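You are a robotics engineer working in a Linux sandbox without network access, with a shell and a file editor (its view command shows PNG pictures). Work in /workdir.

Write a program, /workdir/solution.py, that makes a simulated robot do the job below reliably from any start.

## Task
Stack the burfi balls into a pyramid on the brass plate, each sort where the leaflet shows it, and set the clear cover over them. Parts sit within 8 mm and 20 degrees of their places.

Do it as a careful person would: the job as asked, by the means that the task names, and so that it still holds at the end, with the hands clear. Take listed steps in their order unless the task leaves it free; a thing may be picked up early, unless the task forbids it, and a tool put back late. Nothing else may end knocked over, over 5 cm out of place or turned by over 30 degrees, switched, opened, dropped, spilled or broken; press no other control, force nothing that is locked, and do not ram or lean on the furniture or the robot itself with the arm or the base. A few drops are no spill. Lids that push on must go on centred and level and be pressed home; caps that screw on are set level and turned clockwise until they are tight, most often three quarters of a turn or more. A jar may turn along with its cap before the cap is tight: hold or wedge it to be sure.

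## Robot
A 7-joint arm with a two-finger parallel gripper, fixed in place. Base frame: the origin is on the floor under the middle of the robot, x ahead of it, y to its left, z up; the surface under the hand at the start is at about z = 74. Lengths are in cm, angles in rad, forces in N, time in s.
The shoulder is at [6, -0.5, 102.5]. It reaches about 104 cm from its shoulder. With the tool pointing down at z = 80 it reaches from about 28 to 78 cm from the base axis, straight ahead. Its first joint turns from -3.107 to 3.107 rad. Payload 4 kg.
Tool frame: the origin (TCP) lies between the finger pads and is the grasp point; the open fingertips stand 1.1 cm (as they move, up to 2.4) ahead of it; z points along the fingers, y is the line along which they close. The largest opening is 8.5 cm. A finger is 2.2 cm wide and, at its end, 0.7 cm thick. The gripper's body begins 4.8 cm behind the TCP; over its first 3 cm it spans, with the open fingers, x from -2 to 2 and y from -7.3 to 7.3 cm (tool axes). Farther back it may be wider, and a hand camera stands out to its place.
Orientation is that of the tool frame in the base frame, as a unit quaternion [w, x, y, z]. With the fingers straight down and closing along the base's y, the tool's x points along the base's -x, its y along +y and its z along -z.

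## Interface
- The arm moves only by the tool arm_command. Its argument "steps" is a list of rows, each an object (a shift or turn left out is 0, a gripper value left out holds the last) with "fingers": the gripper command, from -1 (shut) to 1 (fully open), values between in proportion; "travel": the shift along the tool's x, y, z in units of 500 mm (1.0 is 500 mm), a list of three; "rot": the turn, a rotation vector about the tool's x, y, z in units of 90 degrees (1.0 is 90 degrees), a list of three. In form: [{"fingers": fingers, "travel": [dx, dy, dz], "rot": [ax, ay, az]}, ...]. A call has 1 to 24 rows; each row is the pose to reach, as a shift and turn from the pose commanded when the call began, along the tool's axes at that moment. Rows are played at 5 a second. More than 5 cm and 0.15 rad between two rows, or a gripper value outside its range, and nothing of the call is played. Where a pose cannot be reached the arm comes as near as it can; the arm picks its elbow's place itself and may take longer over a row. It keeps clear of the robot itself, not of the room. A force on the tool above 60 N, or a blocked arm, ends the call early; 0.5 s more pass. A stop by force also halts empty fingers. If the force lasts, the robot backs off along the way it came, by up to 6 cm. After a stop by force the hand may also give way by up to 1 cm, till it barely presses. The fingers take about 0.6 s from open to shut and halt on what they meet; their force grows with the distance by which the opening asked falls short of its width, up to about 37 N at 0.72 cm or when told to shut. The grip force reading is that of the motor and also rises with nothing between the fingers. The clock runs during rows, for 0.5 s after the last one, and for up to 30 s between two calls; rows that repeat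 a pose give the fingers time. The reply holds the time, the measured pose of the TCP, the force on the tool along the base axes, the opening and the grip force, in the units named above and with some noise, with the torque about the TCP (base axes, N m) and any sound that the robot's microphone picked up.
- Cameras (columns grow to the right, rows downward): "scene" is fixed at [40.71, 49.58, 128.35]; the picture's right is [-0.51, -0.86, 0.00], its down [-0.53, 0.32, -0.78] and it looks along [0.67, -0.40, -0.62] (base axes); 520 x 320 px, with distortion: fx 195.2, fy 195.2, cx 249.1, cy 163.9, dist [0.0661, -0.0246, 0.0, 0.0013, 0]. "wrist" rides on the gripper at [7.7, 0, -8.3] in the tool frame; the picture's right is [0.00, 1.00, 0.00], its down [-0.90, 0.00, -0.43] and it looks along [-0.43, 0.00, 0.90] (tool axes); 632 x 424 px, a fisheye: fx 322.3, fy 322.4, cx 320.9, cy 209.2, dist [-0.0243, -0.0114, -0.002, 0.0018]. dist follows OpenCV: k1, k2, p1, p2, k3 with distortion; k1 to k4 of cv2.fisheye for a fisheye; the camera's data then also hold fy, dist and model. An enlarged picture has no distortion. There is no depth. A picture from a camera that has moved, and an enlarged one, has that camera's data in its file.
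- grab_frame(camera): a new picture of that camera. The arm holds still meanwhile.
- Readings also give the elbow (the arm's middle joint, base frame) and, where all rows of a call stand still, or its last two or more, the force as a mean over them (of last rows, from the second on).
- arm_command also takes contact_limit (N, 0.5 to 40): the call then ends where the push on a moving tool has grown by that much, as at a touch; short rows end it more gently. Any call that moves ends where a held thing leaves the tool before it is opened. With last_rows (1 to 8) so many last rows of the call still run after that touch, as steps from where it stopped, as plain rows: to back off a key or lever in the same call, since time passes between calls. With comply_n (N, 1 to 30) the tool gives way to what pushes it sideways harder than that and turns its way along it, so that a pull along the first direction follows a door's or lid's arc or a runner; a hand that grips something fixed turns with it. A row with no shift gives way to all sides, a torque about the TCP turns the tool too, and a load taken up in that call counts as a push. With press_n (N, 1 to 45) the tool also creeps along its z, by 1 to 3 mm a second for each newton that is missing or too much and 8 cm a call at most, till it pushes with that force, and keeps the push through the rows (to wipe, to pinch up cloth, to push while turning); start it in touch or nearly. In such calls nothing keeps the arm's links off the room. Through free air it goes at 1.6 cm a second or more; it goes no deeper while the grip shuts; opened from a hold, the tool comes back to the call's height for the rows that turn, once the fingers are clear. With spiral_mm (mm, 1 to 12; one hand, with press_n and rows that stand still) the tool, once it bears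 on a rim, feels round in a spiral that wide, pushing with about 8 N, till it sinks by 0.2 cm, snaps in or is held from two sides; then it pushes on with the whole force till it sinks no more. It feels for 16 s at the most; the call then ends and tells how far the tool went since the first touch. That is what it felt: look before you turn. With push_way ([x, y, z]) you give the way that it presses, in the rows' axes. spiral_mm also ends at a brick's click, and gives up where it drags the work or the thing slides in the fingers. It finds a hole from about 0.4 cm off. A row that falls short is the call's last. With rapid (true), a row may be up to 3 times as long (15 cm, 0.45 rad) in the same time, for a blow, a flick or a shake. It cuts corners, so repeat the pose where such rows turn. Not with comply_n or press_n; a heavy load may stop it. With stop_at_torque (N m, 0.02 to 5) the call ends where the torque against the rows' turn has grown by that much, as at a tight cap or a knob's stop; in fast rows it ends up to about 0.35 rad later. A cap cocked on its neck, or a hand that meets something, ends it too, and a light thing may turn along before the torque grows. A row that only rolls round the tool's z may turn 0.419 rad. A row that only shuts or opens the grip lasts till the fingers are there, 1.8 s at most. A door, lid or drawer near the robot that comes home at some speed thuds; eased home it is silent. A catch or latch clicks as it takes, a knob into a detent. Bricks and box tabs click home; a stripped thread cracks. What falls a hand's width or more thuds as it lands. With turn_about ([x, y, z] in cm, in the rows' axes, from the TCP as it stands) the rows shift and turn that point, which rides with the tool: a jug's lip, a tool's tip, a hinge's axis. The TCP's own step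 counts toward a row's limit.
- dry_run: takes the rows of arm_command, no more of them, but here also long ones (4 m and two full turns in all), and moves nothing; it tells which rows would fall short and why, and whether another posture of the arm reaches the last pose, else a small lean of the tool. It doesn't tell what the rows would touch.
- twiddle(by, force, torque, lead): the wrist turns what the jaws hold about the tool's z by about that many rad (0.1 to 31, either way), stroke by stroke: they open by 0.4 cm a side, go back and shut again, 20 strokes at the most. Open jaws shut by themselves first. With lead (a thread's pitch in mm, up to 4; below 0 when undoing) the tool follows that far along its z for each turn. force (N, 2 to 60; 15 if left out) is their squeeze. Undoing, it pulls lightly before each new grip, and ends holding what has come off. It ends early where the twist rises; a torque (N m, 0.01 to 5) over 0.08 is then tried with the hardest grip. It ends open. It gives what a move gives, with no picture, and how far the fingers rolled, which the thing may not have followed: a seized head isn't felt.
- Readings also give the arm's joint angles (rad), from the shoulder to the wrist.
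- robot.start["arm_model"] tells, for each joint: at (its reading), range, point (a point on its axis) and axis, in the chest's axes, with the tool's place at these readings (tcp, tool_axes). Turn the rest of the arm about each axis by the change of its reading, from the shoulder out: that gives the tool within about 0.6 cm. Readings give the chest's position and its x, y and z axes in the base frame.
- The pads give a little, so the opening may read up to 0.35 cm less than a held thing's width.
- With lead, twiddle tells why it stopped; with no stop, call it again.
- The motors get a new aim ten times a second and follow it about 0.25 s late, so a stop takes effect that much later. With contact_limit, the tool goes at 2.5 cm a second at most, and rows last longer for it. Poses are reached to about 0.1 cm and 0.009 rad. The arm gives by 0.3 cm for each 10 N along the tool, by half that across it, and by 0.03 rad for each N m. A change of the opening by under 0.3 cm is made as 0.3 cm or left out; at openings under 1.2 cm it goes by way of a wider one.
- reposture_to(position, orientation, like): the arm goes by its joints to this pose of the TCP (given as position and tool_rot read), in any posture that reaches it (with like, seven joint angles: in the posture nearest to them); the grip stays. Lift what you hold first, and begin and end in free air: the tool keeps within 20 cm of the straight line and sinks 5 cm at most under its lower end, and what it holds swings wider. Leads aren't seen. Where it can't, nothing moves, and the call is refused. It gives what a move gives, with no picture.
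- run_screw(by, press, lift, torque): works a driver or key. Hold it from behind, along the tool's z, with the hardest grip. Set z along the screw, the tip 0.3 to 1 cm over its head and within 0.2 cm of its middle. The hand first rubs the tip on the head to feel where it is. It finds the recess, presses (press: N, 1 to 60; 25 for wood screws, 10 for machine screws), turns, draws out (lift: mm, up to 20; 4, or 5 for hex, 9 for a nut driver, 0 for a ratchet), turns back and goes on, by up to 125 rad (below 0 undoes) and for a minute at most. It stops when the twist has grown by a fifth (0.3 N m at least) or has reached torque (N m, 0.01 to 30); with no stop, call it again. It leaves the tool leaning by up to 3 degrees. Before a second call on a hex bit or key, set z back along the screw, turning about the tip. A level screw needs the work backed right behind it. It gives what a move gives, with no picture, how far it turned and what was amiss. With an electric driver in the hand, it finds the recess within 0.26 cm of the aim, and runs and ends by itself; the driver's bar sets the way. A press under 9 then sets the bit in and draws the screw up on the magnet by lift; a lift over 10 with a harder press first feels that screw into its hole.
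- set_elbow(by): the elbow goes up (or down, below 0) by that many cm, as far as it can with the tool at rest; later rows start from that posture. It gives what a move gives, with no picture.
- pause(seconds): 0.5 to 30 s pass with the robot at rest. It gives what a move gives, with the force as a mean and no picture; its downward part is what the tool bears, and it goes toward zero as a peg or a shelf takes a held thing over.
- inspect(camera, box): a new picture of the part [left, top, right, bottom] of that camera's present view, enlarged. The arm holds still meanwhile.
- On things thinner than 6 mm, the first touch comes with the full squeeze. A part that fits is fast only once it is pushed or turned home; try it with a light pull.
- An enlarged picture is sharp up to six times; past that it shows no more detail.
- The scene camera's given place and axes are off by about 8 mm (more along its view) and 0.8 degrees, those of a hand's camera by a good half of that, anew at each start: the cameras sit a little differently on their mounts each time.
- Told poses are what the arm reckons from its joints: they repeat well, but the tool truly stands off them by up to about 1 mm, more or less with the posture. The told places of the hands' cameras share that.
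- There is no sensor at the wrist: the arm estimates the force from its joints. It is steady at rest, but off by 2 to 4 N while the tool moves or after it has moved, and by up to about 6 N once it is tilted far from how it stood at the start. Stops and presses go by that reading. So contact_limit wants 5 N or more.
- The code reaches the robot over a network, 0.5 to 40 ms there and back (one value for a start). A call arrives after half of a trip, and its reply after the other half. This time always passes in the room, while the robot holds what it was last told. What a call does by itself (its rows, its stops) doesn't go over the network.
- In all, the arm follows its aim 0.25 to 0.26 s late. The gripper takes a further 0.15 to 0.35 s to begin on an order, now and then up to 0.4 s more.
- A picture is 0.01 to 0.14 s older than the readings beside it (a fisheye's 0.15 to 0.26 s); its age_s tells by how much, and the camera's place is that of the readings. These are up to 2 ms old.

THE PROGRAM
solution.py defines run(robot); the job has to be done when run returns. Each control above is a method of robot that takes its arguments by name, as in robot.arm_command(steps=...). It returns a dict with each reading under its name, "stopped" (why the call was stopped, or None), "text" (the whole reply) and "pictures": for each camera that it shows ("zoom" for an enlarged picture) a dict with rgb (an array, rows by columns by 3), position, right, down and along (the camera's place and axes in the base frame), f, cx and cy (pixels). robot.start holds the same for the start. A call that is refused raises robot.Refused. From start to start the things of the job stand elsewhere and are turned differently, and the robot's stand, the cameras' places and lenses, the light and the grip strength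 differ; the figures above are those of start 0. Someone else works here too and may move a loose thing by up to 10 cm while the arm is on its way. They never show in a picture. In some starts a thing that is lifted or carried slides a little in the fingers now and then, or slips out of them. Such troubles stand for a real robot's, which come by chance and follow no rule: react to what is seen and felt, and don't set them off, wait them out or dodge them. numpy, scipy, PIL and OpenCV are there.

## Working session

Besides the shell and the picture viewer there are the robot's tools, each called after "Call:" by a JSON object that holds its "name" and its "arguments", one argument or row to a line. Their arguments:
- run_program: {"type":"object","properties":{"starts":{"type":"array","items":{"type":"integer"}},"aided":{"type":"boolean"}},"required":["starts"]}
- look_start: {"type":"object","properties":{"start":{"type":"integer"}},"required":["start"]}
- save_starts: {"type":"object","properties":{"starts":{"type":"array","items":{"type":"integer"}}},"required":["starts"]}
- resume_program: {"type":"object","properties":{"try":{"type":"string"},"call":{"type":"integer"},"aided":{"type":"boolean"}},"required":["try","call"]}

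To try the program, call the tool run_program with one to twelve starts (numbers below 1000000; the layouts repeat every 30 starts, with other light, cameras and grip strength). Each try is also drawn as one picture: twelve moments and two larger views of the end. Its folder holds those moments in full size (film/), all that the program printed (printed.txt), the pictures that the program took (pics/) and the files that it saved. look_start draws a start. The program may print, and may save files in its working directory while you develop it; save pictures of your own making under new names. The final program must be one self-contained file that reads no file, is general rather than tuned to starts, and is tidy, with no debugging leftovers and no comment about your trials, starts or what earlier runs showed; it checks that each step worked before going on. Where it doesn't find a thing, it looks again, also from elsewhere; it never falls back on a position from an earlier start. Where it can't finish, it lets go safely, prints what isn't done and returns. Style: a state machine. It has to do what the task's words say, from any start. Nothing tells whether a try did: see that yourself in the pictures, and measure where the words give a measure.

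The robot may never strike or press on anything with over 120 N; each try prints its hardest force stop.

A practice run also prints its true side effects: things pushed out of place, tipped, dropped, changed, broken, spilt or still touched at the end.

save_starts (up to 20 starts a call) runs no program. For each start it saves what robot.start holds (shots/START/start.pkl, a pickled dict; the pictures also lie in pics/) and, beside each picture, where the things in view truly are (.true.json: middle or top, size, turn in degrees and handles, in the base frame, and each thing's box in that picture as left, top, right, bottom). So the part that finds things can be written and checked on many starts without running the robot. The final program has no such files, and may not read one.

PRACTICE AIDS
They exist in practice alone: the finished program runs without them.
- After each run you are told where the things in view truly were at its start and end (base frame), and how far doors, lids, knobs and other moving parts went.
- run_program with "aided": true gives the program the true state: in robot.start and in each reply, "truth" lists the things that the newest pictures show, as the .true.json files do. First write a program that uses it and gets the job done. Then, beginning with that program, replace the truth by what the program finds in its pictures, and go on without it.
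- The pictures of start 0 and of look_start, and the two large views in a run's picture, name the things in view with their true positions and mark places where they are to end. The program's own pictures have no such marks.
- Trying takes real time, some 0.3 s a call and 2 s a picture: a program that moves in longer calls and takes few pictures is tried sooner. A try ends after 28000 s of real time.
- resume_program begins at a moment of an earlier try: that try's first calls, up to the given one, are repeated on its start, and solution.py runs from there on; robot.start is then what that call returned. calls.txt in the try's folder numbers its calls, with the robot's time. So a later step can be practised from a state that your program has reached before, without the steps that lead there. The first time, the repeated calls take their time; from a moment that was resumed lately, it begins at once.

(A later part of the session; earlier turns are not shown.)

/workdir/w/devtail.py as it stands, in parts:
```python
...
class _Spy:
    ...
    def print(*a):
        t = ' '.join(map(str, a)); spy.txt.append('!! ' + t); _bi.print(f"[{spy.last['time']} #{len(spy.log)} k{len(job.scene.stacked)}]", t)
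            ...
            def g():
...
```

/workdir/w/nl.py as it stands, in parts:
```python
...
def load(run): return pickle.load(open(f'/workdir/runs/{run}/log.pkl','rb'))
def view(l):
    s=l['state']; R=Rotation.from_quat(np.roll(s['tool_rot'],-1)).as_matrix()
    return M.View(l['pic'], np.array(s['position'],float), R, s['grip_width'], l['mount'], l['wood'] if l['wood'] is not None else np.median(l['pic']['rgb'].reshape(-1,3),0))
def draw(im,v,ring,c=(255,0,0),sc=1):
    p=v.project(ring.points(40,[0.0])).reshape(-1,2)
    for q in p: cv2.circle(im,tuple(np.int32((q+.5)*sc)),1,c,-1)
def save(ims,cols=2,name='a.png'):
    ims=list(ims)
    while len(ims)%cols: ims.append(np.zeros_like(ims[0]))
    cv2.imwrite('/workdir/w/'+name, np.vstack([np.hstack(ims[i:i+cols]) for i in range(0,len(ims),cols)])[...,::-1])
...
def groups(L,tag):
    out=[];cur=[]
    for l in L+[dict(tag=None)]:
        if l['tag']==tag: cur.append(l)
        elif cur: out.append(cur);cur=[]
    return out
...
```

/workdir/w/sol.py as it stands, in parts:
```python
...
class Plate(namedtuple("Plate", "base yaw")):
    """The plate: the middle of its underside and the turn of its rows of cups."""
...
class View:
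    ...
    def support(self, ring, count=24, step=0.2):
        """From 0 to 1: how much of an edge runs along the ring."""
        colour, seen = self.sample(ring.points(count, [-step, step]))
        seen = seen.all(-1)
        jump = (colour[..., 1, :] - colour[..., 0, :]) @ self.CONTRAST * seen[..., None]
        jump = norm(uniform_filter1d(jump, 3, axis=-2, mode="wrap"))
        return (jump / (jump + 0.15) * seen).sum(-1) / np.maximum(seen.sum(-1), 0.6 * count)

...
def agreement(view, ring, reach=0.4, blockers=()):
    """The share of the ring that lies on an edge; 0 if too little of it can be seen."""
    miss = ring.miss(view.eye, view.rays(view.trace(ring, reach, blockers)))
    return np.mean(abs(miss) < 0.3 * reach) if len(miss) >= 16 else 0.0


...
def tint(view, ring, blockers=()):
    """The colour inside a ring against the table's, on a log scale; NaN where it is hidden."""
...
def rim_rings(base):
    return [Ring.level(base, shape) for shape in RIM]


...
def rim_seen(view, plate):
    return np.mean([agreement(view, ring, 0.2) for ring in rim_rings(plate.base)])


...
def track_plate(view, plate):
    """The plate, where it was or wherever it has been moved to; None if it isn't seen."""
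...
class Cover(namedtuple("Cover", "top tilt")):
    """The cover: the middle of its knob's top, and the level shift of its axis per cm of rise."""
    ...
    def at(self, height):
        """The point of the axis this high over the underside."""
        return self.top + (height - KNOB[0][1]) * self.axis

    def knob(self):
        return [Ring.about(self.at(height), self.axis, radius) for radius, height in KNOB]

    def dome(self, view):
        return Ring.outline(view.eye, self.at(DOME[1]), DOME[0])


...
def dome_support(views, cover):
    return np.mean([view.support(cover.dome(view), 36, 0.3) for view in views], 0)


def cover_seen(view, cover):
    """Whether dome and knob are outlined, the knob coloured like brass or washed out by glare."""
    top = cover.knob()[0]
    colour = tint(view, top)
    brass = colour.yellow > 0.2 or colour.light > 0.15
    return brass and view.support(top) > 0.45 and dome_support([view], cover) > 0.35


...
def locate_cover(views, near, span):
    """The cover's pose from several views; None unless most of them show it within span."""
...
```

Call:
{"name": "run_program", "arguments": {
  "starts": [70,71,73,74,75,76,77,78,79],
  "aided": true
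}}

```text
start 70: the program ran to its end; ended at 625 s after 382 calls; force stops 0; side effects: none; picture: runs/014_start70/film.png
truly, at the start (base frame, cm): brass plate middle [56.3, 7.9, 74.8], turned 4.0 degrees; peanut burfi ball middle [45.5, 41.5, 76.0], turned 66.0 degrees; peanut burfi ball middle [50.5, 39.0, 76.0], turned 18.0 degrees; peanut burfi ball middle [55.7, 36.0, 76.0], turned -102.0 degrees; peanut burfi ball middle [42.4, 36.2, 76.0], turned -35.0 degrees; peanut burfi ball middle [48.0, 33.4, 76.0], turned -156.0 degrees; sesame burfi ball middle [52.7, -8.8, 76.0], turned -83.0 degrees; sesame burfi ball middle [55.2, -13.9, 76.0], turned 91.0 degrees; sesame burfi ball middle [61.8, -13.8, 76.0], turned 27.0 degrees; sesame burfi ball middle [64.6, -8.8, 76.0], turned -36.0 degrees; peanut burfi ball middle [52.8, 30.4, 76.0], turned 58.0 degrees; peanut burfi ball middle [39.2, 31.3, 76.0], turned 80.0 degrees; peanut burfi ball middle [45.0, 28.3, 76.0], turned -96.0 degrees; peanut burfi ball middle [50.1, 25.2, 76.0], turned -38.0 degrees; coconut burfi ball middle [58.7, -8.7, 76.0], turned -162.0 degrees; clear cover middle [42.6, -36.2, 80.1], turned 124.0 degrees
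truly, at the end (base frame, cm): brass plate middle [56.3, 7.9, 74.8], turned 4.0 degrees; peanut burfi ball middle [54.4, 9.5, 77.9], turned 23.0 degrees; peanut burfi ball middle [58.2, 6.2, 77.9], turned -28.0 degrees; peanut burfi ball middle [56.6, 4.2, 76.0], turned -163.0 degrees; peanut burfi ball middle [54.7, 5.9, 77.9], turned -119.0 degrees; peanut burfi ball middle [56.1, 11.4, 76.0], turned 141.0 degrees; sesame burfi ball middle [59.7, 11.7, 76.0], turned 170.0 degrees; sesame burfi ball middle [52.5, 11.2, 76.0], turned 81.0 degrees; sesame burfi ball middle [53.0, 4.0, 76.0], turned -75.0 degrees; sesame burfi ball middle [60.2, 4.5, 76.0], turned -54.0 degrees; peanut burfi ball middle [59.9, 8.1, 76.0], turned 30.0 degrees; peanut burfi ball middle [58.0, 9.8, 78.0], turned -9.0 degrees; peanut burfi ball middle [52.7, 7.6, 76.0], turned -121.0 degrees; coconut burfi ball middle [56.3, 7.9, 79.9], turned 138.0 degrees; clear cover middle [56.3, 7.9, 80.5], turned -174.0 degrees; steel tray middle [58.5, -11.2, 74.6], turned -90.0 degrees
[499.1 #117 k14] carry_cover: FAULT at [49.32, -10.65, 96.11]
[625.1 #149 k14] Done: the pyramid stands under its cover.

start 71: the program ran to its end; ended at 719 s after 445 calls; force stops 0; side effects: none; picture: runs/014_start71/film.png
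truly, at the start (base frame, cm): brass plate middle [71.2, 7.7, 74.8], turned -93.0 degrees; peanut burfi ball middle [55.7, 36.5, 76.0], turned 107.0 degrees; peanut burfi ball middle [61.1, 37.9, 76.0], turned 59.0 degrees; peanut burfi ball middle [67.0, 39.0, 76.0], turned -61.0 degrees; peanut burfi ball middle [56.8, 30.5, 76.0], turned 6.0 degrees; peanut burfi ball middle [62.8, 32.1, 76.0], turned -115.0 degrees; sesame burfi ball middle [57.1, -9.3, 76.0], turned -81.0 degrees; sesame burfi ball middle [59.8, -14.3, 76.0], turned 93.0 degrees; sesame burfi ball middle [66.4, -13.9, 76.0], turned 29.0 degrees; sesame burfi ball middle [69.0, -8.8, 76.0], turned -34.0 degrees; peanut burfi ball middle [68.4, 32.9, 76.0], turned 99.0 degrees; peanut burfi ball middle [57.6, 24.7, 76.0], turned 121.0 degrees; peanut burfi ball middle [63.9, 26.3, 76.0], turned -56.0 degrees; peanut burfi ball middle [69.8, 27.2, 76.0], turned 3.0 degrees; coconut burfi ball middle [63.1, -9.0, 76.0], turned -160.0 degrees; clear cover middle [86.6, -24.5, 80.1], turned 159.0 degrees
truly, at the end (base frame, cm): brass plate middle [71.2, 7.7, 74.8], turned -93.0 degrees; peanut burfi ball middle [69.4, 9.5, 77.9], turned 56.0 degrees; peanut burfi ball middle [72.9, 5.7, 78.0], turned 14.0 degrees; peanut burfi ball middle [69.2, 5.9, 77.9], turned -155.0 degrees; peanut burfi ball middle [73.0, 9.4, 77.9], turned -79.0 degrees; peanut burfi ball middle [71.0, 4.1, 76.0], turned -176.0 degrees; sesame burfi ball middle [74.6, 3.9, 76.0], turned -102.0 degrees; sesame burfi ball middle [67.4, 4.3, 76.0], turned -12.0 degrees; sesame burfi ball middle [67.8, 11.5, 76.0], turned 10.0 degrees; sesame burfi ball middle [75.0, 11.1, 76.0], turned -152.0 degrees; peanut burfi ball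 middle [71.3, 11.3, 76.0], turned 32.0 degrees; peanut burfi ball middle [67.5, 7.9, 76.0], turned 95.0 degrees; peanut burfi ball middle [74.8, 7.5, 76.0], turned -84.0 degrees; coconut burfi ball middle [71.2, 7.7, 79.8], turned 127.0 degrees; clear cover middle [71.1, 7.6, 80.5], turned -177.0 degrees; steel tray middle [63.0, -11.5, 74.6], turned -88.0 degrees
[514.9 #117 k14] carry_cover: FAULT at [70.32, 5.07, 96.26]
[603.5 #144 k14] aim_cover: the cover isn't where it was
[719.2 #176 k14] Done: the pyramid stands under its cover.

start 73: the program ran to its end; ended at 636 s after 388 calls; force stops 0; side effects: none; picture: runs/014_start73/film.png
truly, at the start (base frame, cm): brass plate middle [46.2, 7.7, 74.8], turned -98.0 degrees; peanut burfi ball middle [55.3, 41.6, 76.0], turned 98.0 degrees; peanut burfi ball middle [60.8, 42.2, 76.0], turned 50.0 degrees; peanut burfi ball middle [66.8, 42.3, 76.0], turned -70.0 degrees; peanut burfi ball middle [55.5, 35.5, 76.0], turned -3.0 degrees; peanut burfi ball middle [61.6, 36.1, 76.0], turned -124.0 degrees; sesame burfi ball middle [57.3, -10.9, 76.0], turned -99.0 degrees; sesame burfi ball middle [58.4, -16.5, 76.0], turned 76.0 degrees; sesame burfi ball middle [64.8, -18.1, 76.0], turned 11.0 degrees; sesame burfi ball middle [68.8, -14.1, 76.0], turned -52.0 degrees; peanut burfi ball middle [67.3, 36.1, 76.0], turned 90.0 degrees; peanut burfi ball middle [55.4, 29.7, 76.0], turned 112.0 degrees; peanut burfi ball middle [61.8, 30.2, 76.0], turned -65.0 degrees; peanut burfi ball middle [67.8, 30.2, 76.0], turned -6.0 degrees; coconut burfi ball middle [63.1, -12.4, 76.0], turned -178.0 degrees; clear cover middle [52.0, -37.5, 80.1], turned 142.0 degrees
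truly, at the end (base frame, cm): brass plate middle [46.2, 7.7, 74.8], turned -98.0 degrees; peanut burfi ball middle [48.2, 9.2, 78.0], turned 91.0 degrees; peanut burfi ball middle [47.7, 5.6, 78.0], turned -3.0 degrees; peanut burfi ball middle [44.7, 9.7, 78.0], turned -142.0 degrees; peanut burfi ball middle [42.7, 8.2, 76.0], turned -39.0 degrees; peanut burfi ball middle [45.7, 4.1, 76.0], turned 166.0 degrees; sesame burfi ball middle [50.3, 10.8, 76.0], turned 144.0 degrees; sesame burfi ball middle [49.3, 3.6, 76.0], turned 54.0 degrees; sesame burfi ball middle [42.2, 4.6, 76.0], turned -98.0 degrees; sesame burfi ball middle [43.2, 11.8, 76.0], turned -76.0 degrees; peanut burfi ball middle [44.2, 6.2, 77.9], turned 81.0 degrees; peanut burfi ball middle [46.2, 7.7, 76.0], turned 61.0 degrees; peanut burfi ball middle [49.8, 7.2, 76.0], turned -99.0 degrees; peanut burfi ball middle [46.7, 11.3, 76.0], turned -73.0 degrees; coconut burfi ball middle [46.2, 7.7, 80.0], turned -158.0 degrees; clear cover middle [46.2, 7.7, 80.5], turned -155.0 degrees
[511.7 #117 k14] carry_cover: FAULT at [44.43, -19.6, 96.05]
[636.2 #149 k14] Done: the pyramid stands under its cover.

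start 74: the program ran to its end; ended at 716 s after 440 calls; force stops 0; side effects: none; picture: runs/014_start74/film.png
truly, at the start (base frame, cm): brass plate middle [60.7, 3.6, 74.8], turned -88.0 degrees; peanut burfi ball middle [49.7, 35.2, 76.0], turned 112.0 degrees; peanut burfi ball middle [55.0, 37.1, 76.0], turned 64.0 degrees; peanut burfi ball middle [60.8, 38.7, 76.0], turned -56.0 degrees; peanut burfi ball middle [51.4, 29.3, 76.0], turned 11.0 degrees; peanut burfi ball middle [57.2, 31.4, 76.0], turned -111.0 degrees; sesame burfi ball middle [54.4, -13.6, 76.0], turned -79.0 degrees; sesame burfi ball middle [57.3, -18.5, 76.0], turned 96.0 degrees; sesame burfi ball middle [63.9, -17.8, 76.0], turned 32.0 degrees; sesame burfi ball middle [66.3, -12.6, 76.0], turned -32.0 degrees; peanut burfi ball middle [62.7, 32.7, 76.0], turned 104.0 degrees; peanut burfi ball middle [52.6, 23.7, 76.0], turned 126.0 degrees; peanut burfi ball middle [58.8, 25.7, 76.0], turned -51.0 degrees; peanut burfi ball middle [64.6, 27.1, 76.0], turned 8.0 degrees; coconut burfi ball middle [60.4, -13.0, 76.0], turned -158.0 degrees; clear cover middle [56.7, -39.2, 80.1], turned -158.0 degrees
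truly, at the end (base frame, cm): brass plate middle [60.7, 3.6, 74.8], turned -88.0 degrees; peanut burfi ball middle [59.0, 1.7, 77.9], turned 21.0 degrees; peanut burfi ball middle [62.6, 1.8, 78.0], turned 22.0 degrees; peanut burfi ball middle [58.9, 5.3, 78.0], turned -96.0 degrees; peanut burfi ball middle [60.6, 7.2, 76.0], turned -52.0 degrees; peanut burfi ball middle [60.9, 0.0, 76.0], turned -171.0 degrees; sesame burfi ball middle [64.4, 0.1, 76.0], turned -88.0 degrees; sesame burfi ball middle [57.2, -0.2, 76.0], turned 1.0 degrees; sesame burfi ball middle [57.0, 7.0, 76.0], turned 21.0 degrees; sesame burfi ball middle [64.2, 7.3, 76.0], turned -139.0 degrees; peanut burfi ball middle [62.4, 5.4, 78.0], turned 17.0 degrees; peanut burfi ball middle [60.7, 3.6, 76.0], turned 71.0 degrees; peanut burfi ball middle [64.3, 3.7, 76.0], turned -71.0 degrees; peanut burfi ball middle [57.1, 3.4, 76.0], turned -17.0 degrees; coconut burfi ball middle [60.7, 3.5, 79.9], turned 134.0 degrees; clear cover middle [60.6, 3.6, 80.5], turned -115.0 degrees
[511.1 #117 k14] carry_cover: FAULT at [58.72, -8.45, 95.96]
[602.9 #144 k14] aim_cover: the cover isn't where it was
[716.4 #176 k14] Done: the pyramid stands under its cover.

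start 75: the program ran to its end; ended at 636 s after 386 calls; force stops 0; side effects: none; picture: runs/014_start75/film.png
truly, at the start (base frame, cm): brass plate middle [61.6, 7.8, 74.8], turned 171.0 degrees; peanut burfi ball middle [40.3, 38.8, 76.0], turned 94.0 degrees; peanut burfi ball middle [45.8, 39.0, 76.0], turned 46.0 degrees; peanut burfi ball middle [51.8, 38.7, 76.0], turned -74.0 degrees; peanut burfi ball middle [40.0, 32.7, 76.0], turned -7.0 degrees; peanut burfi ball middle [46.2, 32.9, 76.0], turned -129.0 degrees; sesame burfi ball middle [54.4, -9.9, 76.0], turned -84.0 degrees; sesame burfi ball middle [56.8, -15.0, 76.0], turned 91.0 degrees; sesame burfi ball middle [63.4, -14.9, 76.0], turned 26.0 degrees; sesame burfi ball middle [66.2, -9.9, 76.0], turned -37.0 degrees; peanut burfi ball middle [51.8, 32.5, 76.0], turned 86.0 degrees; peanut burfi ball middle [39.5, 26.9, 76.0], turned 108.0 degrees; peanut burfi ball middle [46.0, 27.0, 76.0], turned -69.0 degrees; peanut burfi ball middle [52.0, 26.6, 76.0], turned -10.0 degrees; coconut burfi ball middle [60.3, -9.8, 76.0], turned -163.0 degrees; clear cover middle [65.6, -33.0, 80.1], turned 179.0 degrees
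truly, at the end (base frame, cm): brass plate middle [61.6, 7.8, 74.8], turned 171.0 degrees; peanut burfi ball middle [60.1, 9.9, 78.0], turned 39.0 degrees; peanut burfi ball middle [63.1, 5.7, 77.9], turned -11.0 degrees; peanut burfi ball middle [63.7, 9.3, 77.9], turned -84.0 degrees; peanut burfi ball middle [59.5, 6.3, 77.9], turned -15.0 degrees; peanut burfi ball middle [61.0, 4.2, 76.0], turned 158.0 degrees; sesame burfi ball middle [64.6, 3.7, 76.0], turned -111.0 degrees; sesame burfi ball middle [57.4, 4.8, 76.0], turned -22.0 degrees; sesame burfi ball middle [58.6, 11.9, 76.0], turned 2.0 degrees; sesame burfi ball middle [65.7, 10.8, 76.0], turned -160.0 degrees; peanut burfi ball middle [58.1, 8.4, 76.0], turned 49.0 degrees; peanut burfi ball middle [62.2, 11.4, 76.0], turned 32.0 degrees; peanut burfi ball middle [65.1, 7.2, 76.0], turned -108.0 degrees; coconut burfi ball middle [61.6, 7.8, 79.9], turned -144.0 degrees; clear cover middle [61.6, 7.7, 80.5], turned -143.0 degrees; leaflet middle [86.6, 9.5, 87.3], turned -86.0 degrees
[510.0 #117 k14] carry_cover: FAULT at [59.94, -13.49, 95.98]
[636.0 #149 k14] Done: the pyramid stands under its cover.

start 76: the program ran to its end; ended at 738 s after 450 calls; force stops 0; side effects: none; picture: runs/014_start76/film.png
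truly, at the start (base frame, cm): brass plate middle [67.5, 6.9, 74.8], turned -90.0 degrees; peanut burfi ball middle [54.1, 37.7, 76.0], turned 107.0 degrees; peanut burfi ball middle [59.5, 39.2, 76.0], turned 60.0 degrees; peanut burfi ball middle [65.4, 40.3, 76.0], turned -61.0 degrees; peanut burfi ball middle [55.3, 31.7, 76.0], turned 6.0 degrees; peanut burfi ball middle [61.3, 33.3, 76.0], turned -115.0 degrees; sesame burfi ball middle [55.4, -9.3, 76.0], turned -93.0 degrees; sesame burfi ball middle [57.0, -14.8, 76.0], turned 82.0 degrees; sesame burfi ball middle [63.5, -15.7, 76.0], turned 18.0 degrees; sesame burfi ball middle [67.1, -11.2, 76.0], turned -46.0 degrees; peanut burfi ball middle [66.9, 34.2, 76.0], turned 99.0 degrees; peanut burfi ball middle [56.2, 26.0, 76.0], turned 122.0 degrees; peanut burfi ball middle [62.5, 27.5, 76.0], turned -55.0 degrees; peanut burfi ball middle [68.4, 28.5, 76.0], turned 4.0 degrees; coconut burfi ball middle [61.2, -10.2, 76.0], turned -172.0 degrees; clear cover middle [61.4, -36.6, 80.1], turned 81.0 degrees
truly, at the end (base frame, cm): brass plate middle [67.5, 6.9, 74.8], turned -90.0 degrees; peanut burfi ball middle [65.7, 8.7, 78.0], turned 60.0 degrees; peanut burfi ball middle [65.8, 5.1, 77.9], turned -29.0 degrees; peanut burfi ball middle [69.4, 5.1, 77.9], turned -111.0 degrees; peanut burfi ball middle [69.4, 8.8, 77.9], turned -84.0 degrees; peanut burfi ball middle [67.5, 10.5, 76.0], turned -177.0 degrees; sesame burfi ball middle [71.2, 3.3, 76.0], turned -113.0 degrees; sesame burfi ball middle [63.9, 3.3, 76.0], turned -23.0 degrees; sesame burfi ball middle [63.9, 10.5, 76.0], turned -3.0 degrees; sesame burfi ball middle [71.2, 10.5, 76.0], turned -153.0 degrees; peanut burfi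 ball middle [67.6, 3.3, 76.0], turned 37.0 degrees; peanut burfi ball middle [64.0, 6.9, 76.0], turned 95.0 degrees; peanut burfi ball middle [71.2, 6.9, 76.0], turned -25.0 degrees; coconut burfi ball middle [67.6, 6.9, 79.8], turned 118.0 degrees; clear cover middle [67.6, 6.9, 80.5], turned 117.0 degrees; leaflet middle [91.2, 3.7, 87.3], turned -91.0 degrees
[226.5 #57 k4] carry: the plate isn't where it was
[626.0 #145 k14] carry_cover: FAULT at [67.23, 4.35, 95.92]
[737.9 #177 k14] Done: the pyramid stands under its cover.

start 77: the program ran to its end; ended at 619 s after 383 calls; force stops 0; side effects: none; picture: runs/014_start77/film.png
truly, at the start (base frame, cm): brass plate middle [55.9, 3.0, 74.8], turned 179.0 degrees; peanut burfi ball middle [54.1, 34.2, 76.0], turned 79.0 degrees; peanut burfi ball middle [59.5, 32.9, 76.0], turned 31.0 degrees; peanut burfi ball middle [65.2, 31.1, 76.0], turned -89.0 degrees; peanut burfi ball middle [52.3, 28.3, 76.0], turned -22.0 degrees; peanut burfi ball middle [58.3, 26.9, 76.0], turned -143.0 degrees; sesame burfi ball middle [49.7, -13.7, 76.0], turned -99.0 degrees; sesame burfi ball middle [50.7, -19.3, 76.0], turned 75.0 degrees; sesame burfi ball middle [57.1, -21.0, 76.0], turned 11.0 degrees; sesame burfi ball middle [61.1, -17.0, 76.0], turned -53.0 degrees; peanut burfi ball middle [63.6, 25.0, 76.0], turned 71.0 degrees; peanut burfi ball middle [50.3, 22.9, 76.0], turned 93.0 degrees; peanut burfi ball middle [56.6, 21.2, 76.0], turned -83.0 degrees; peanut burfi ball middle [62.2, 19.3, 76.0], turned -25.0 degrees; coconut burfi ball middle [55.5, -15.3, 76.0], turned -179.0 degrees; clear cover middle [61.0, -39.9, 80.1], turned -56.0 degrees
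truly, at the end (base frame, cm): brass plate middle [55.9, 3.0, 74.8], turned 179.0 degrees; peanut burfi ball middle [54.1, 4.8, 78.0], turned 32.0 degrees; peanut burfi ball middle [57.7, 1.2, 77.9], turned -17.0 degrees; peanut burfi ball middle [54.1, 1.2, 77.9], turned 179.0 degrees; peanut burfi ball middle [57.7, 4.8, 78.0], turned -116.0 degrees; peanut burfi ball middle [55.8, -0.6, 76.0], turned 153.0 degrees; sesame burfi ball middle [59.6, 6.5, 76.0], turned 153.0 degrees; sesame burfi ball middle [52.3, 6.6, 76.0], turned 64.0 degrees; sesame burfi ball middle [52.2, -0.6, 76.0], turned -90.0 degrees; sesame burfi ball middle [59.5, -0.7, 76.0], turned -64.0 degrees; peanut burfi ball middle [56.0, 6.6, 76.0], turned 8.0 degrees; peanut burfi ball middle [52.3, 3.0, 76.0], turned 65.0 degrees; peanut burfi ball middle [59.6, 2.9, 76.0], turned -105.0 degrees; coconut burfi ball middle [55.9, 2.9, 79.8], turned 127.0 degrees; clear cover middle [55.9, 2.9, 80.5], turned -16.0 degrees; steel tray middle [58.0, 26.9, 74.6], turned -107.0 degrees
[505.0 #117 k14] carry_cover: FAULT at [55.41, 0.3, 96.02]
[619.2 #149 k14] Done: the pyramid stands under its cover.

start 78: the program ran to its end; ended at 626 s after 383 calls; force stops 0; side effects: none; picture: runs/014_start78/film.png
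truly, at the start (base frame, cm): brass plate middle [65.5, 4.8, 74.8], turned -88.0 degrees; peanut burfi ball middle [52.4, 33.5, 76.0], turned 113.0 degrees; peanut burfi ball middle [57.6, 35.4, 76.0], turned 66.0 degrees; peanut burfi ball middle [63.3, 37.2, 76.0], turned -55.0 degrees; peanut burfi ball middle [54.1, 27.6, 76.0], turned 12.0 degrees; peanut burfi ball middle [59.9, 29.8, 76.0], turned -109.0 degrees; sesame burfi ball middle [63.7, -17.2, 76.0], turned -97.0 degrees; sesame burfi ball middle [64.9, -22.7, 76.0], turned 78.0 degrees; sesame burfi ball middle [71.4, -24.1, 76.0], turned 13.0 degrees; sesame burfi ball middle [75.2, -19.9, 76.0], turned -50.0 degrees; peanut burfi ball middle [65.4, 31.3, 76.0], turned 105.0 degrees; peanut burfi ball middle [55.5, 21.9, 76.0], turned 128.0 degrees; peanut burfi ball middle [61.7, 24.1, 76.0], turned -49.0 degrees; peanut burfi ball middle [67.4, 25.7, 76.0], turned 9.0 degrees; coconut burfi ball middle [69.5, -18.4, 76.0], turned -176.0 degrees; clear cover middle [70.6, -44.9, 80.1], turned -131.0 degrees
truly, at the end (base frame, cm): brass plate middle [65.5, 4.8, 74.8], turned -88.0 degrees; peanut burfi ball middle [63.8, 2.9, 78.0], turned 26.0 degrees; peanut burfi ball middle [67.4, 3.1, 77.9], turned 19.0 degrees; peanut burfi ball middle [63.7, 6.5, 78.0], turned -97.0 degrees; peanut burfi ball middle [65.4, 8.4, 76.0], turned -49.0 degrees; peanut burfi ball middle [65.7, 1.2, 76.0], turned -165.0 degrees; sesame burfi ball middle [69.0, 8.5, 76.0], turned 159.0 degrees; sesame burfi ball middle [61.8, 8.2, 76.0], turned 71.0 degrees; sesame burfi ball middle [62.1, 1.1, 76.0], turned -88.0 degrees; sesame burfi ball middle [69.3, 1.3, 76.0], turned -61.0 degrees; peanut burfi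 ball middle [67.2, 6.7, 78.0], turned 19.0 degrees; peanut burfi ball middle [69.1, 5.0, 76.0], turned 101.0 degrees; peanut burfi ball middle [61.9, 4.6, 76.0], turned -10.0 degrees; coconut burfi ball middle [65.5, 4.8, 79.9], turned 132.0 degrees; clear cover middle [65.5, 4.8, 80.5], turned -94.0 degrees; steel tray middle [59.7, 29.7, 74.6], turned -72.0 degrees
[500.9 #117 k14] carry_cover: FAULT at [63.39, -26.62, 96.18]
[625.5 #149 k14] Done: the pyramid stands under its cover.

start 79: the program ran to its end; ended at 632 s after 387 calls; force stops 0; side effects: none; picture: runs/014_start79/film.png
truly, at the start (base frame, cm): brass plate middle [67.2, 8.7, 74.8], turned -99.0 degrees; peanut burfi ball middle [57.2, 38.3, 76.0], turned 93.0 degrees; peanut burfi ball middle [62.8, 38.4, 76.0], turned 45.0 degrees; peanut burfi ball middle [68.8, 38.0, 76.0], turned -75.0 degrees; peanut burfi ball middle [56.8, 32.2, 76.0], turned -8.0 degrees; peanut burfi ball middle [63.0, 32.3, 76.0], turned -130.0 degrees; sesame burfi ball middle [66.6, -9.9, 76.0], turned -83.0 degrees; sesame burfi ball middle [69.1, -15.0, 76.0], turned 91.0 degrees; sesame burfi ball middle [75.8, -14.8, 76.0], turned 27.0 degrees; sesame burfi ball middle [78.5, -9.8, 76.0], turned -36.0 degrees; peanut burfi ball middle [68.7, 31.7, 76.0], turned 85.0 degrees; peanut burfi ball middle [56.2, 26.4, 76.0], turned 107.0 degrees; peanut burfi ball middle [62.7, 26.4, 76.0], turned -70.0 degrees; peanut burfi ball middle [68.7, 25.8, 76.0], turned -11.0 degrees; coconut burfi ball middle [72.6, -9.7, 76.0], turned -162.0 degrees; clear cover middle [65.6, -36.5, 80.1], turned -24.0 degrees
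truly, at the end (base frame, cm): brass plate middle [67.2, 8.7, 74.8], turned -99.0 degrees; peanut burfi ball middle [65.7, 10.8, 78.0], turned 40.0 degrees; peanut burfi ball middle [68.7, 6.6, 77.9], turned -9.0 degrees; peanut burfi ball middle [65.1, 7.2, 78.0], turned -104.0 degrees; peanut burfi ball middle [69.3, 10.2, 77.9], turned -16.0 degrees; peanut burfi ball middle [66.6, 5.2, 76.0], turned 157.0 degrees; sesame burfi ball middle [71.3, 11.8, 76.0], turned 159.0 degrees; sesame burfi ball middle [64.2, 12.8, 76.0], turned 64.0 degrees; sesame burfi ball middle [63.1, 5.7, 76.0], turned -91.0 degrees; sesame burfi ball middle [70.2, 4.6, 76.0], turned -68.0 degrees; peanut burfi ball middle [67.7, 12.3, 76.0], turned 9.0 degrees; peanut burfi ball middle [63.6, 9.3, 76.0], turned 73.0 degrees; coconut burfi ball middle [67.2, 8.7, 79.9], turned -146.0 degrees; clear cover middle [67.3, 8.8, 80.5], turned 14.0 degrees; steel tray middle [62.8, 32.2, 74.6], turned -93.0 degrees; steel tray middle [72.4, -12.2, 74.6], turned -90.0 degrees
[507.4 #117 k14] carry_cover: FAULT at [65.75, -36.32, 95.16]
[631.8 #149 k14] Done: the pyramid stands under its cover.
```

```bash
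cd /workdir/w && for s in 71 74; do grep -n -B4 -A6 "isn't where" ../runs/014_start$s/notes.txt | cut -c1-200; done; grep -n -B4 -A3 "isn't where" ../runs/014_start76/notes.txt | cut -c1-200
cat > d21.py <<'EOF'
from nl import *
from sol import *
ims=[]
for s in (71,74):
    L=load(f'014_start{s}'); g=groups(L,'aim_cover')[1]; vs=[view(l) for l in g]
    t=[t for l in g for t in l['truth'] if 'cover' in t['name']][0]; print(t)
    c=Cover(*g[-1]['cover']); print('before',g[0]['cover'],'after',c,c.at(6.1), [cover_seen(v,c) for v in vs])
    for v,l in zip(vs,g):
        print('   ',v.support(c.knob()[0]),dome_support([v],c),np.array(tint(v,c.knob()[0])))
        im=l['pic']['rgb'].copy(); draw(im,v,c.dome(v)); draw(im,v,c.knob()[0]); ims.append(im)
    print(locate_cover(vs,c,1.2))
L=load('014_start76'); 
for l in L[55:58]:
    v=view(l); P=Plate(*l['plate']); print(l['tag'],rim_seen(v,P),[agreement(v,r,.2) for r in rim_rings(P.base)],track_plate(v,P),P)
    im=l['pic']['rgb'].copy(); ims.append(im)
save(ims,3)
EOF
python d21.py
```

```text
97-519.8 #117 find_plate k14
98-525.1 #118 survey k14 mount [-0.43 -0.11  0.49  0.    0.   -0.01] wood [147. 128.  81.]
99-569.4 #138 check_cover k14 Cover(top=array([66.98, -5.36, 88.45]), tilt=array([-0.09, -0.31,  0.  ])) Plate(base=array([71.22,  7.66, 74.  ]), yaw=np.float64(-0.05058161798019071))
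100-591.7 #141 aim_cover k14 Cover(top=array([70.93, 10.31, 87.07]), tilt=array([-0.01,  0.2 ,  0.  ])) Plate(base=array([71.21,  7.69, 74.  ]), yaw=np.float64(-0.05058161798019071))
101:!! aim_cover: the cover isn't where it was
102-603.5 #144 recover k14 Cover(top=array([70.93, 10.31, 87.07]), tilt=array([-0.01,  0.2 ,  0.  ])) Plate(base=array([71.21,  7.69, 74.  ]), yaw=np.float64(-0.05058161798019071))
103-608.5 #144 find_plate k14
104-612.0 #145 survey k14 mount [-0.43 -0.11  0.49  0.    0.   -0.01] wood [147. 128.  81.]
105-656.8 #165 check_cover k14 Cover(top=array([66.98, -5.42, 88.41]), tilt=array([-0.09, -0.3 ,  0.  ])) Plate(base=array([71.31,  7.61, 74.  ]), yaw=np.float64(-0.04840434515312274))
106-677.7 #168 aim_cover k14 Cover(top=array([67.  , -5.29, 88.44]), tilt=array([-0.09, -0.28,  0.  ])) Plate(base=array([71.16,  7.72, 74.  ]), yaw=np.float64(-0.04840434515312274))
107-688.7 #171 pick_cover k14 Cover(top=array([67.02, -5.37, 88.49]), tilt=array([-0.08, -0.31,  0.  ])) Plate(base=array([71.16,  7.72, 74.  ]), yaw=np.float64(-0.04840434515312274))
97-516.2 #117 find_plate k14
98-520.9 #118 survey k14 mount [-0.15 -0.14  0.46 -0.   -0.    0.  ] wood [141. 132.  91.]
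99-564.6 #138 check_cover k14 Cover(top=array([ 59.04, -13.29,  86.9 ]), tilt=array([-0.01, -0.09,  0.  ])) Plate(base=array([60.79,  3.5 , 74.  ]), yaw=np.float64(0.03344751162112045))
100-591.1 #141 aim_cover k14 Cover(top=array([60.1 ,  7.47, 88.16]), tilt=array([-0.05,  0.32,  0.  ])) Plate(base=array([60.77,  3.56, 74.  ]), yaw=np.float64(0.03344751162112045))
101:!! aim_cover: the cover isn't where it was
102-602.9 #144 recover k14 Cover(top=array([60.1 ,  7.47, 88.16]), tilt=array([-0.05,  0.32,  0.  ])) Plate(base=array([60.77,  3.56, 74.  ]), yaw=np.float64(0.03344751162112045))
103-607.7 #144 find_plate k14
104-611.2 #145 survey k14 mount [-0.15 -0.14  0.46 -0.   -0.    0.  ] wood [141. 132.  91.]
105-655.1 #165 check_cover k14 Cover(top=array([ 59. , -13.3,  87. ]), tilt=array([-0.01, -0.07,  0.  ])) Plate(base=array([60.81,  3.52, 74.  ]), yaw=np.float64(0.031660938112286964))
106-677.4 #168 aim_cover k14 Cover(top=array([ 58.91, -13.22,  87.  ]), tilt=array([-0.  , -0.08,  0.  ])) Plate(base=array([60.72,  3.59, 74.  ]), yaw=np.float64(0.031660938112286964))
107-687.2 #171 pick_cover k14 Cover(top=array([ 59.05, -13.23,  87.08]), tilt=array([-0.01, -0.08,  0.  ])) Plate(base=array([60.72,  3.59, 74.  ]), yaw=np.float64(0.031660938112286964))
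30-209.0 #53 choose k4 loose 10 cover Cover(top=array([ 61.43, -36.73,  85.91]), tilt=array([-0., -0.,  0.]))
31-209.0 #53 aim k4
32-215.7 #55 pick k4 peanut [66.97 34.2  76.  ] hold [0.  0.  1.7] turn 150 w 4.36 plate [67.64  6.84] -0.4
33-221.6 #56 carry k4 peanut [66.97 34.2  76.  ] hold [-0.01 -0.    1.76] turn 150 w 3.16 plate [67.64  6.84] -0.4
34:!! carry: the plate isn't where it was
35-226.5 #57 recover k4 Cover(top=array([ 61.43, -36.73,  85.91]), tilt=array([-0., -0.,  0.])) Plate(base=array([67.64,  6.84, 74.  ]), yaw=np.float64(-0.00703904608325454))
36-244.9 #57 find_plate k4
37-248.0 #58 survey k4 mount [-0.06  0.02 -0.24 -0.   -0.    0.  ] wood [138. 118.  76.]
{'name': 'clear cover', 'centre': [67.5, -3.6, 82.8], 'size': [17.2, 17.2, 12.2], 'yaw': 171.0, 'tilt': 18, 'foot_top_z': [74.1, 91.5]}
before (array([70.93, 10.31, 87.07]), array([-0.01,  0.2 ,  0.  ])) after Cover(top=array([70.93, 10.31, 87.07]), tilt=array([-0.01,  0.2 ,  0.  ])) [71.    9.13 81.29] [np.False_, np.True_, np.False_]
    0.27805689970652264 0.5162737846374512 [-0.22  0.11  0.13  0.04 -0.83]
    0.47906986872355145 0.6166246587579901 [ 0.22 -0.14 -0.28  0.11 -0.67]
    0.3444494406382243 0.401061216990153 [-0.4  -0.    0.33  0.06 -0.57]
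None
{'name': 'clear cover', 'centre': [59.0, -12.8, 81.1], 'size': [17.2, 17.2, 12.2], 'yaw': -135.0, 'tilt': 4, 'foot_top_z': [74.1, 88.2]}
before (array([60.1 ,  7.47, 88.16]), array([-0.05,  0.32,  0.  ])) after Cover(top=array([60.1 ,  7.47, 88.16]), tilt=array([-0.05,  0.32,  0.  ])) [60.4   5.65 82.55] [np.False_, np.False_, np.False_]
    0.4453310966491699 0.42640579108035925 [-0.31  0.14  0.17  0.07 -1.21]
    0.4007728099822998 0.5926381429036458 [ 0.09 -0.1  -0.21  0.13 -0.5 ]
    0.4319318930308024 0.4571625204647289 [-0.06 -0.02  0.35  0.05 -0.25]
None
pick 0.23200756171695455 [np.float64(0.2571428571428571), np.float64(0.4), np.float64(0.12195121951219512), np.float64(0.14893617021276595)] Plate(base=array([67.49,  6.98, 74.  ]), yaw=np.float64(-0.00703904608325454)) Plate(base=array([67.64,  6.84, 74.  ]), yaw=np.float64(-0.00703904608325454))
carry 0.3651204332122981 [np.float64(0.5229357798165137), np.float64(0.5092592592592593), np.float64(0.1981981981981982), np.float64(0.23008849557522124)] None Plate(base=array([67.64,  6.84, 74.  ]), yaw=np.float64(-0.00703904608325454))
find_plate 0.5959626663032727 [np.float64(0.8303030303030303), np.float64(0.810126582278481), np.float64(0.21052631578947367), np.float64(0.5328947368421053)] Plate(base=array([67.63,  6.87, 74.  ]), yaw=np.float64(-0.00703904608325454)) Plate(base=array([67.64,  6.84, 74.  ]), yaw=np.float64(-0.00703904608325454))
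```

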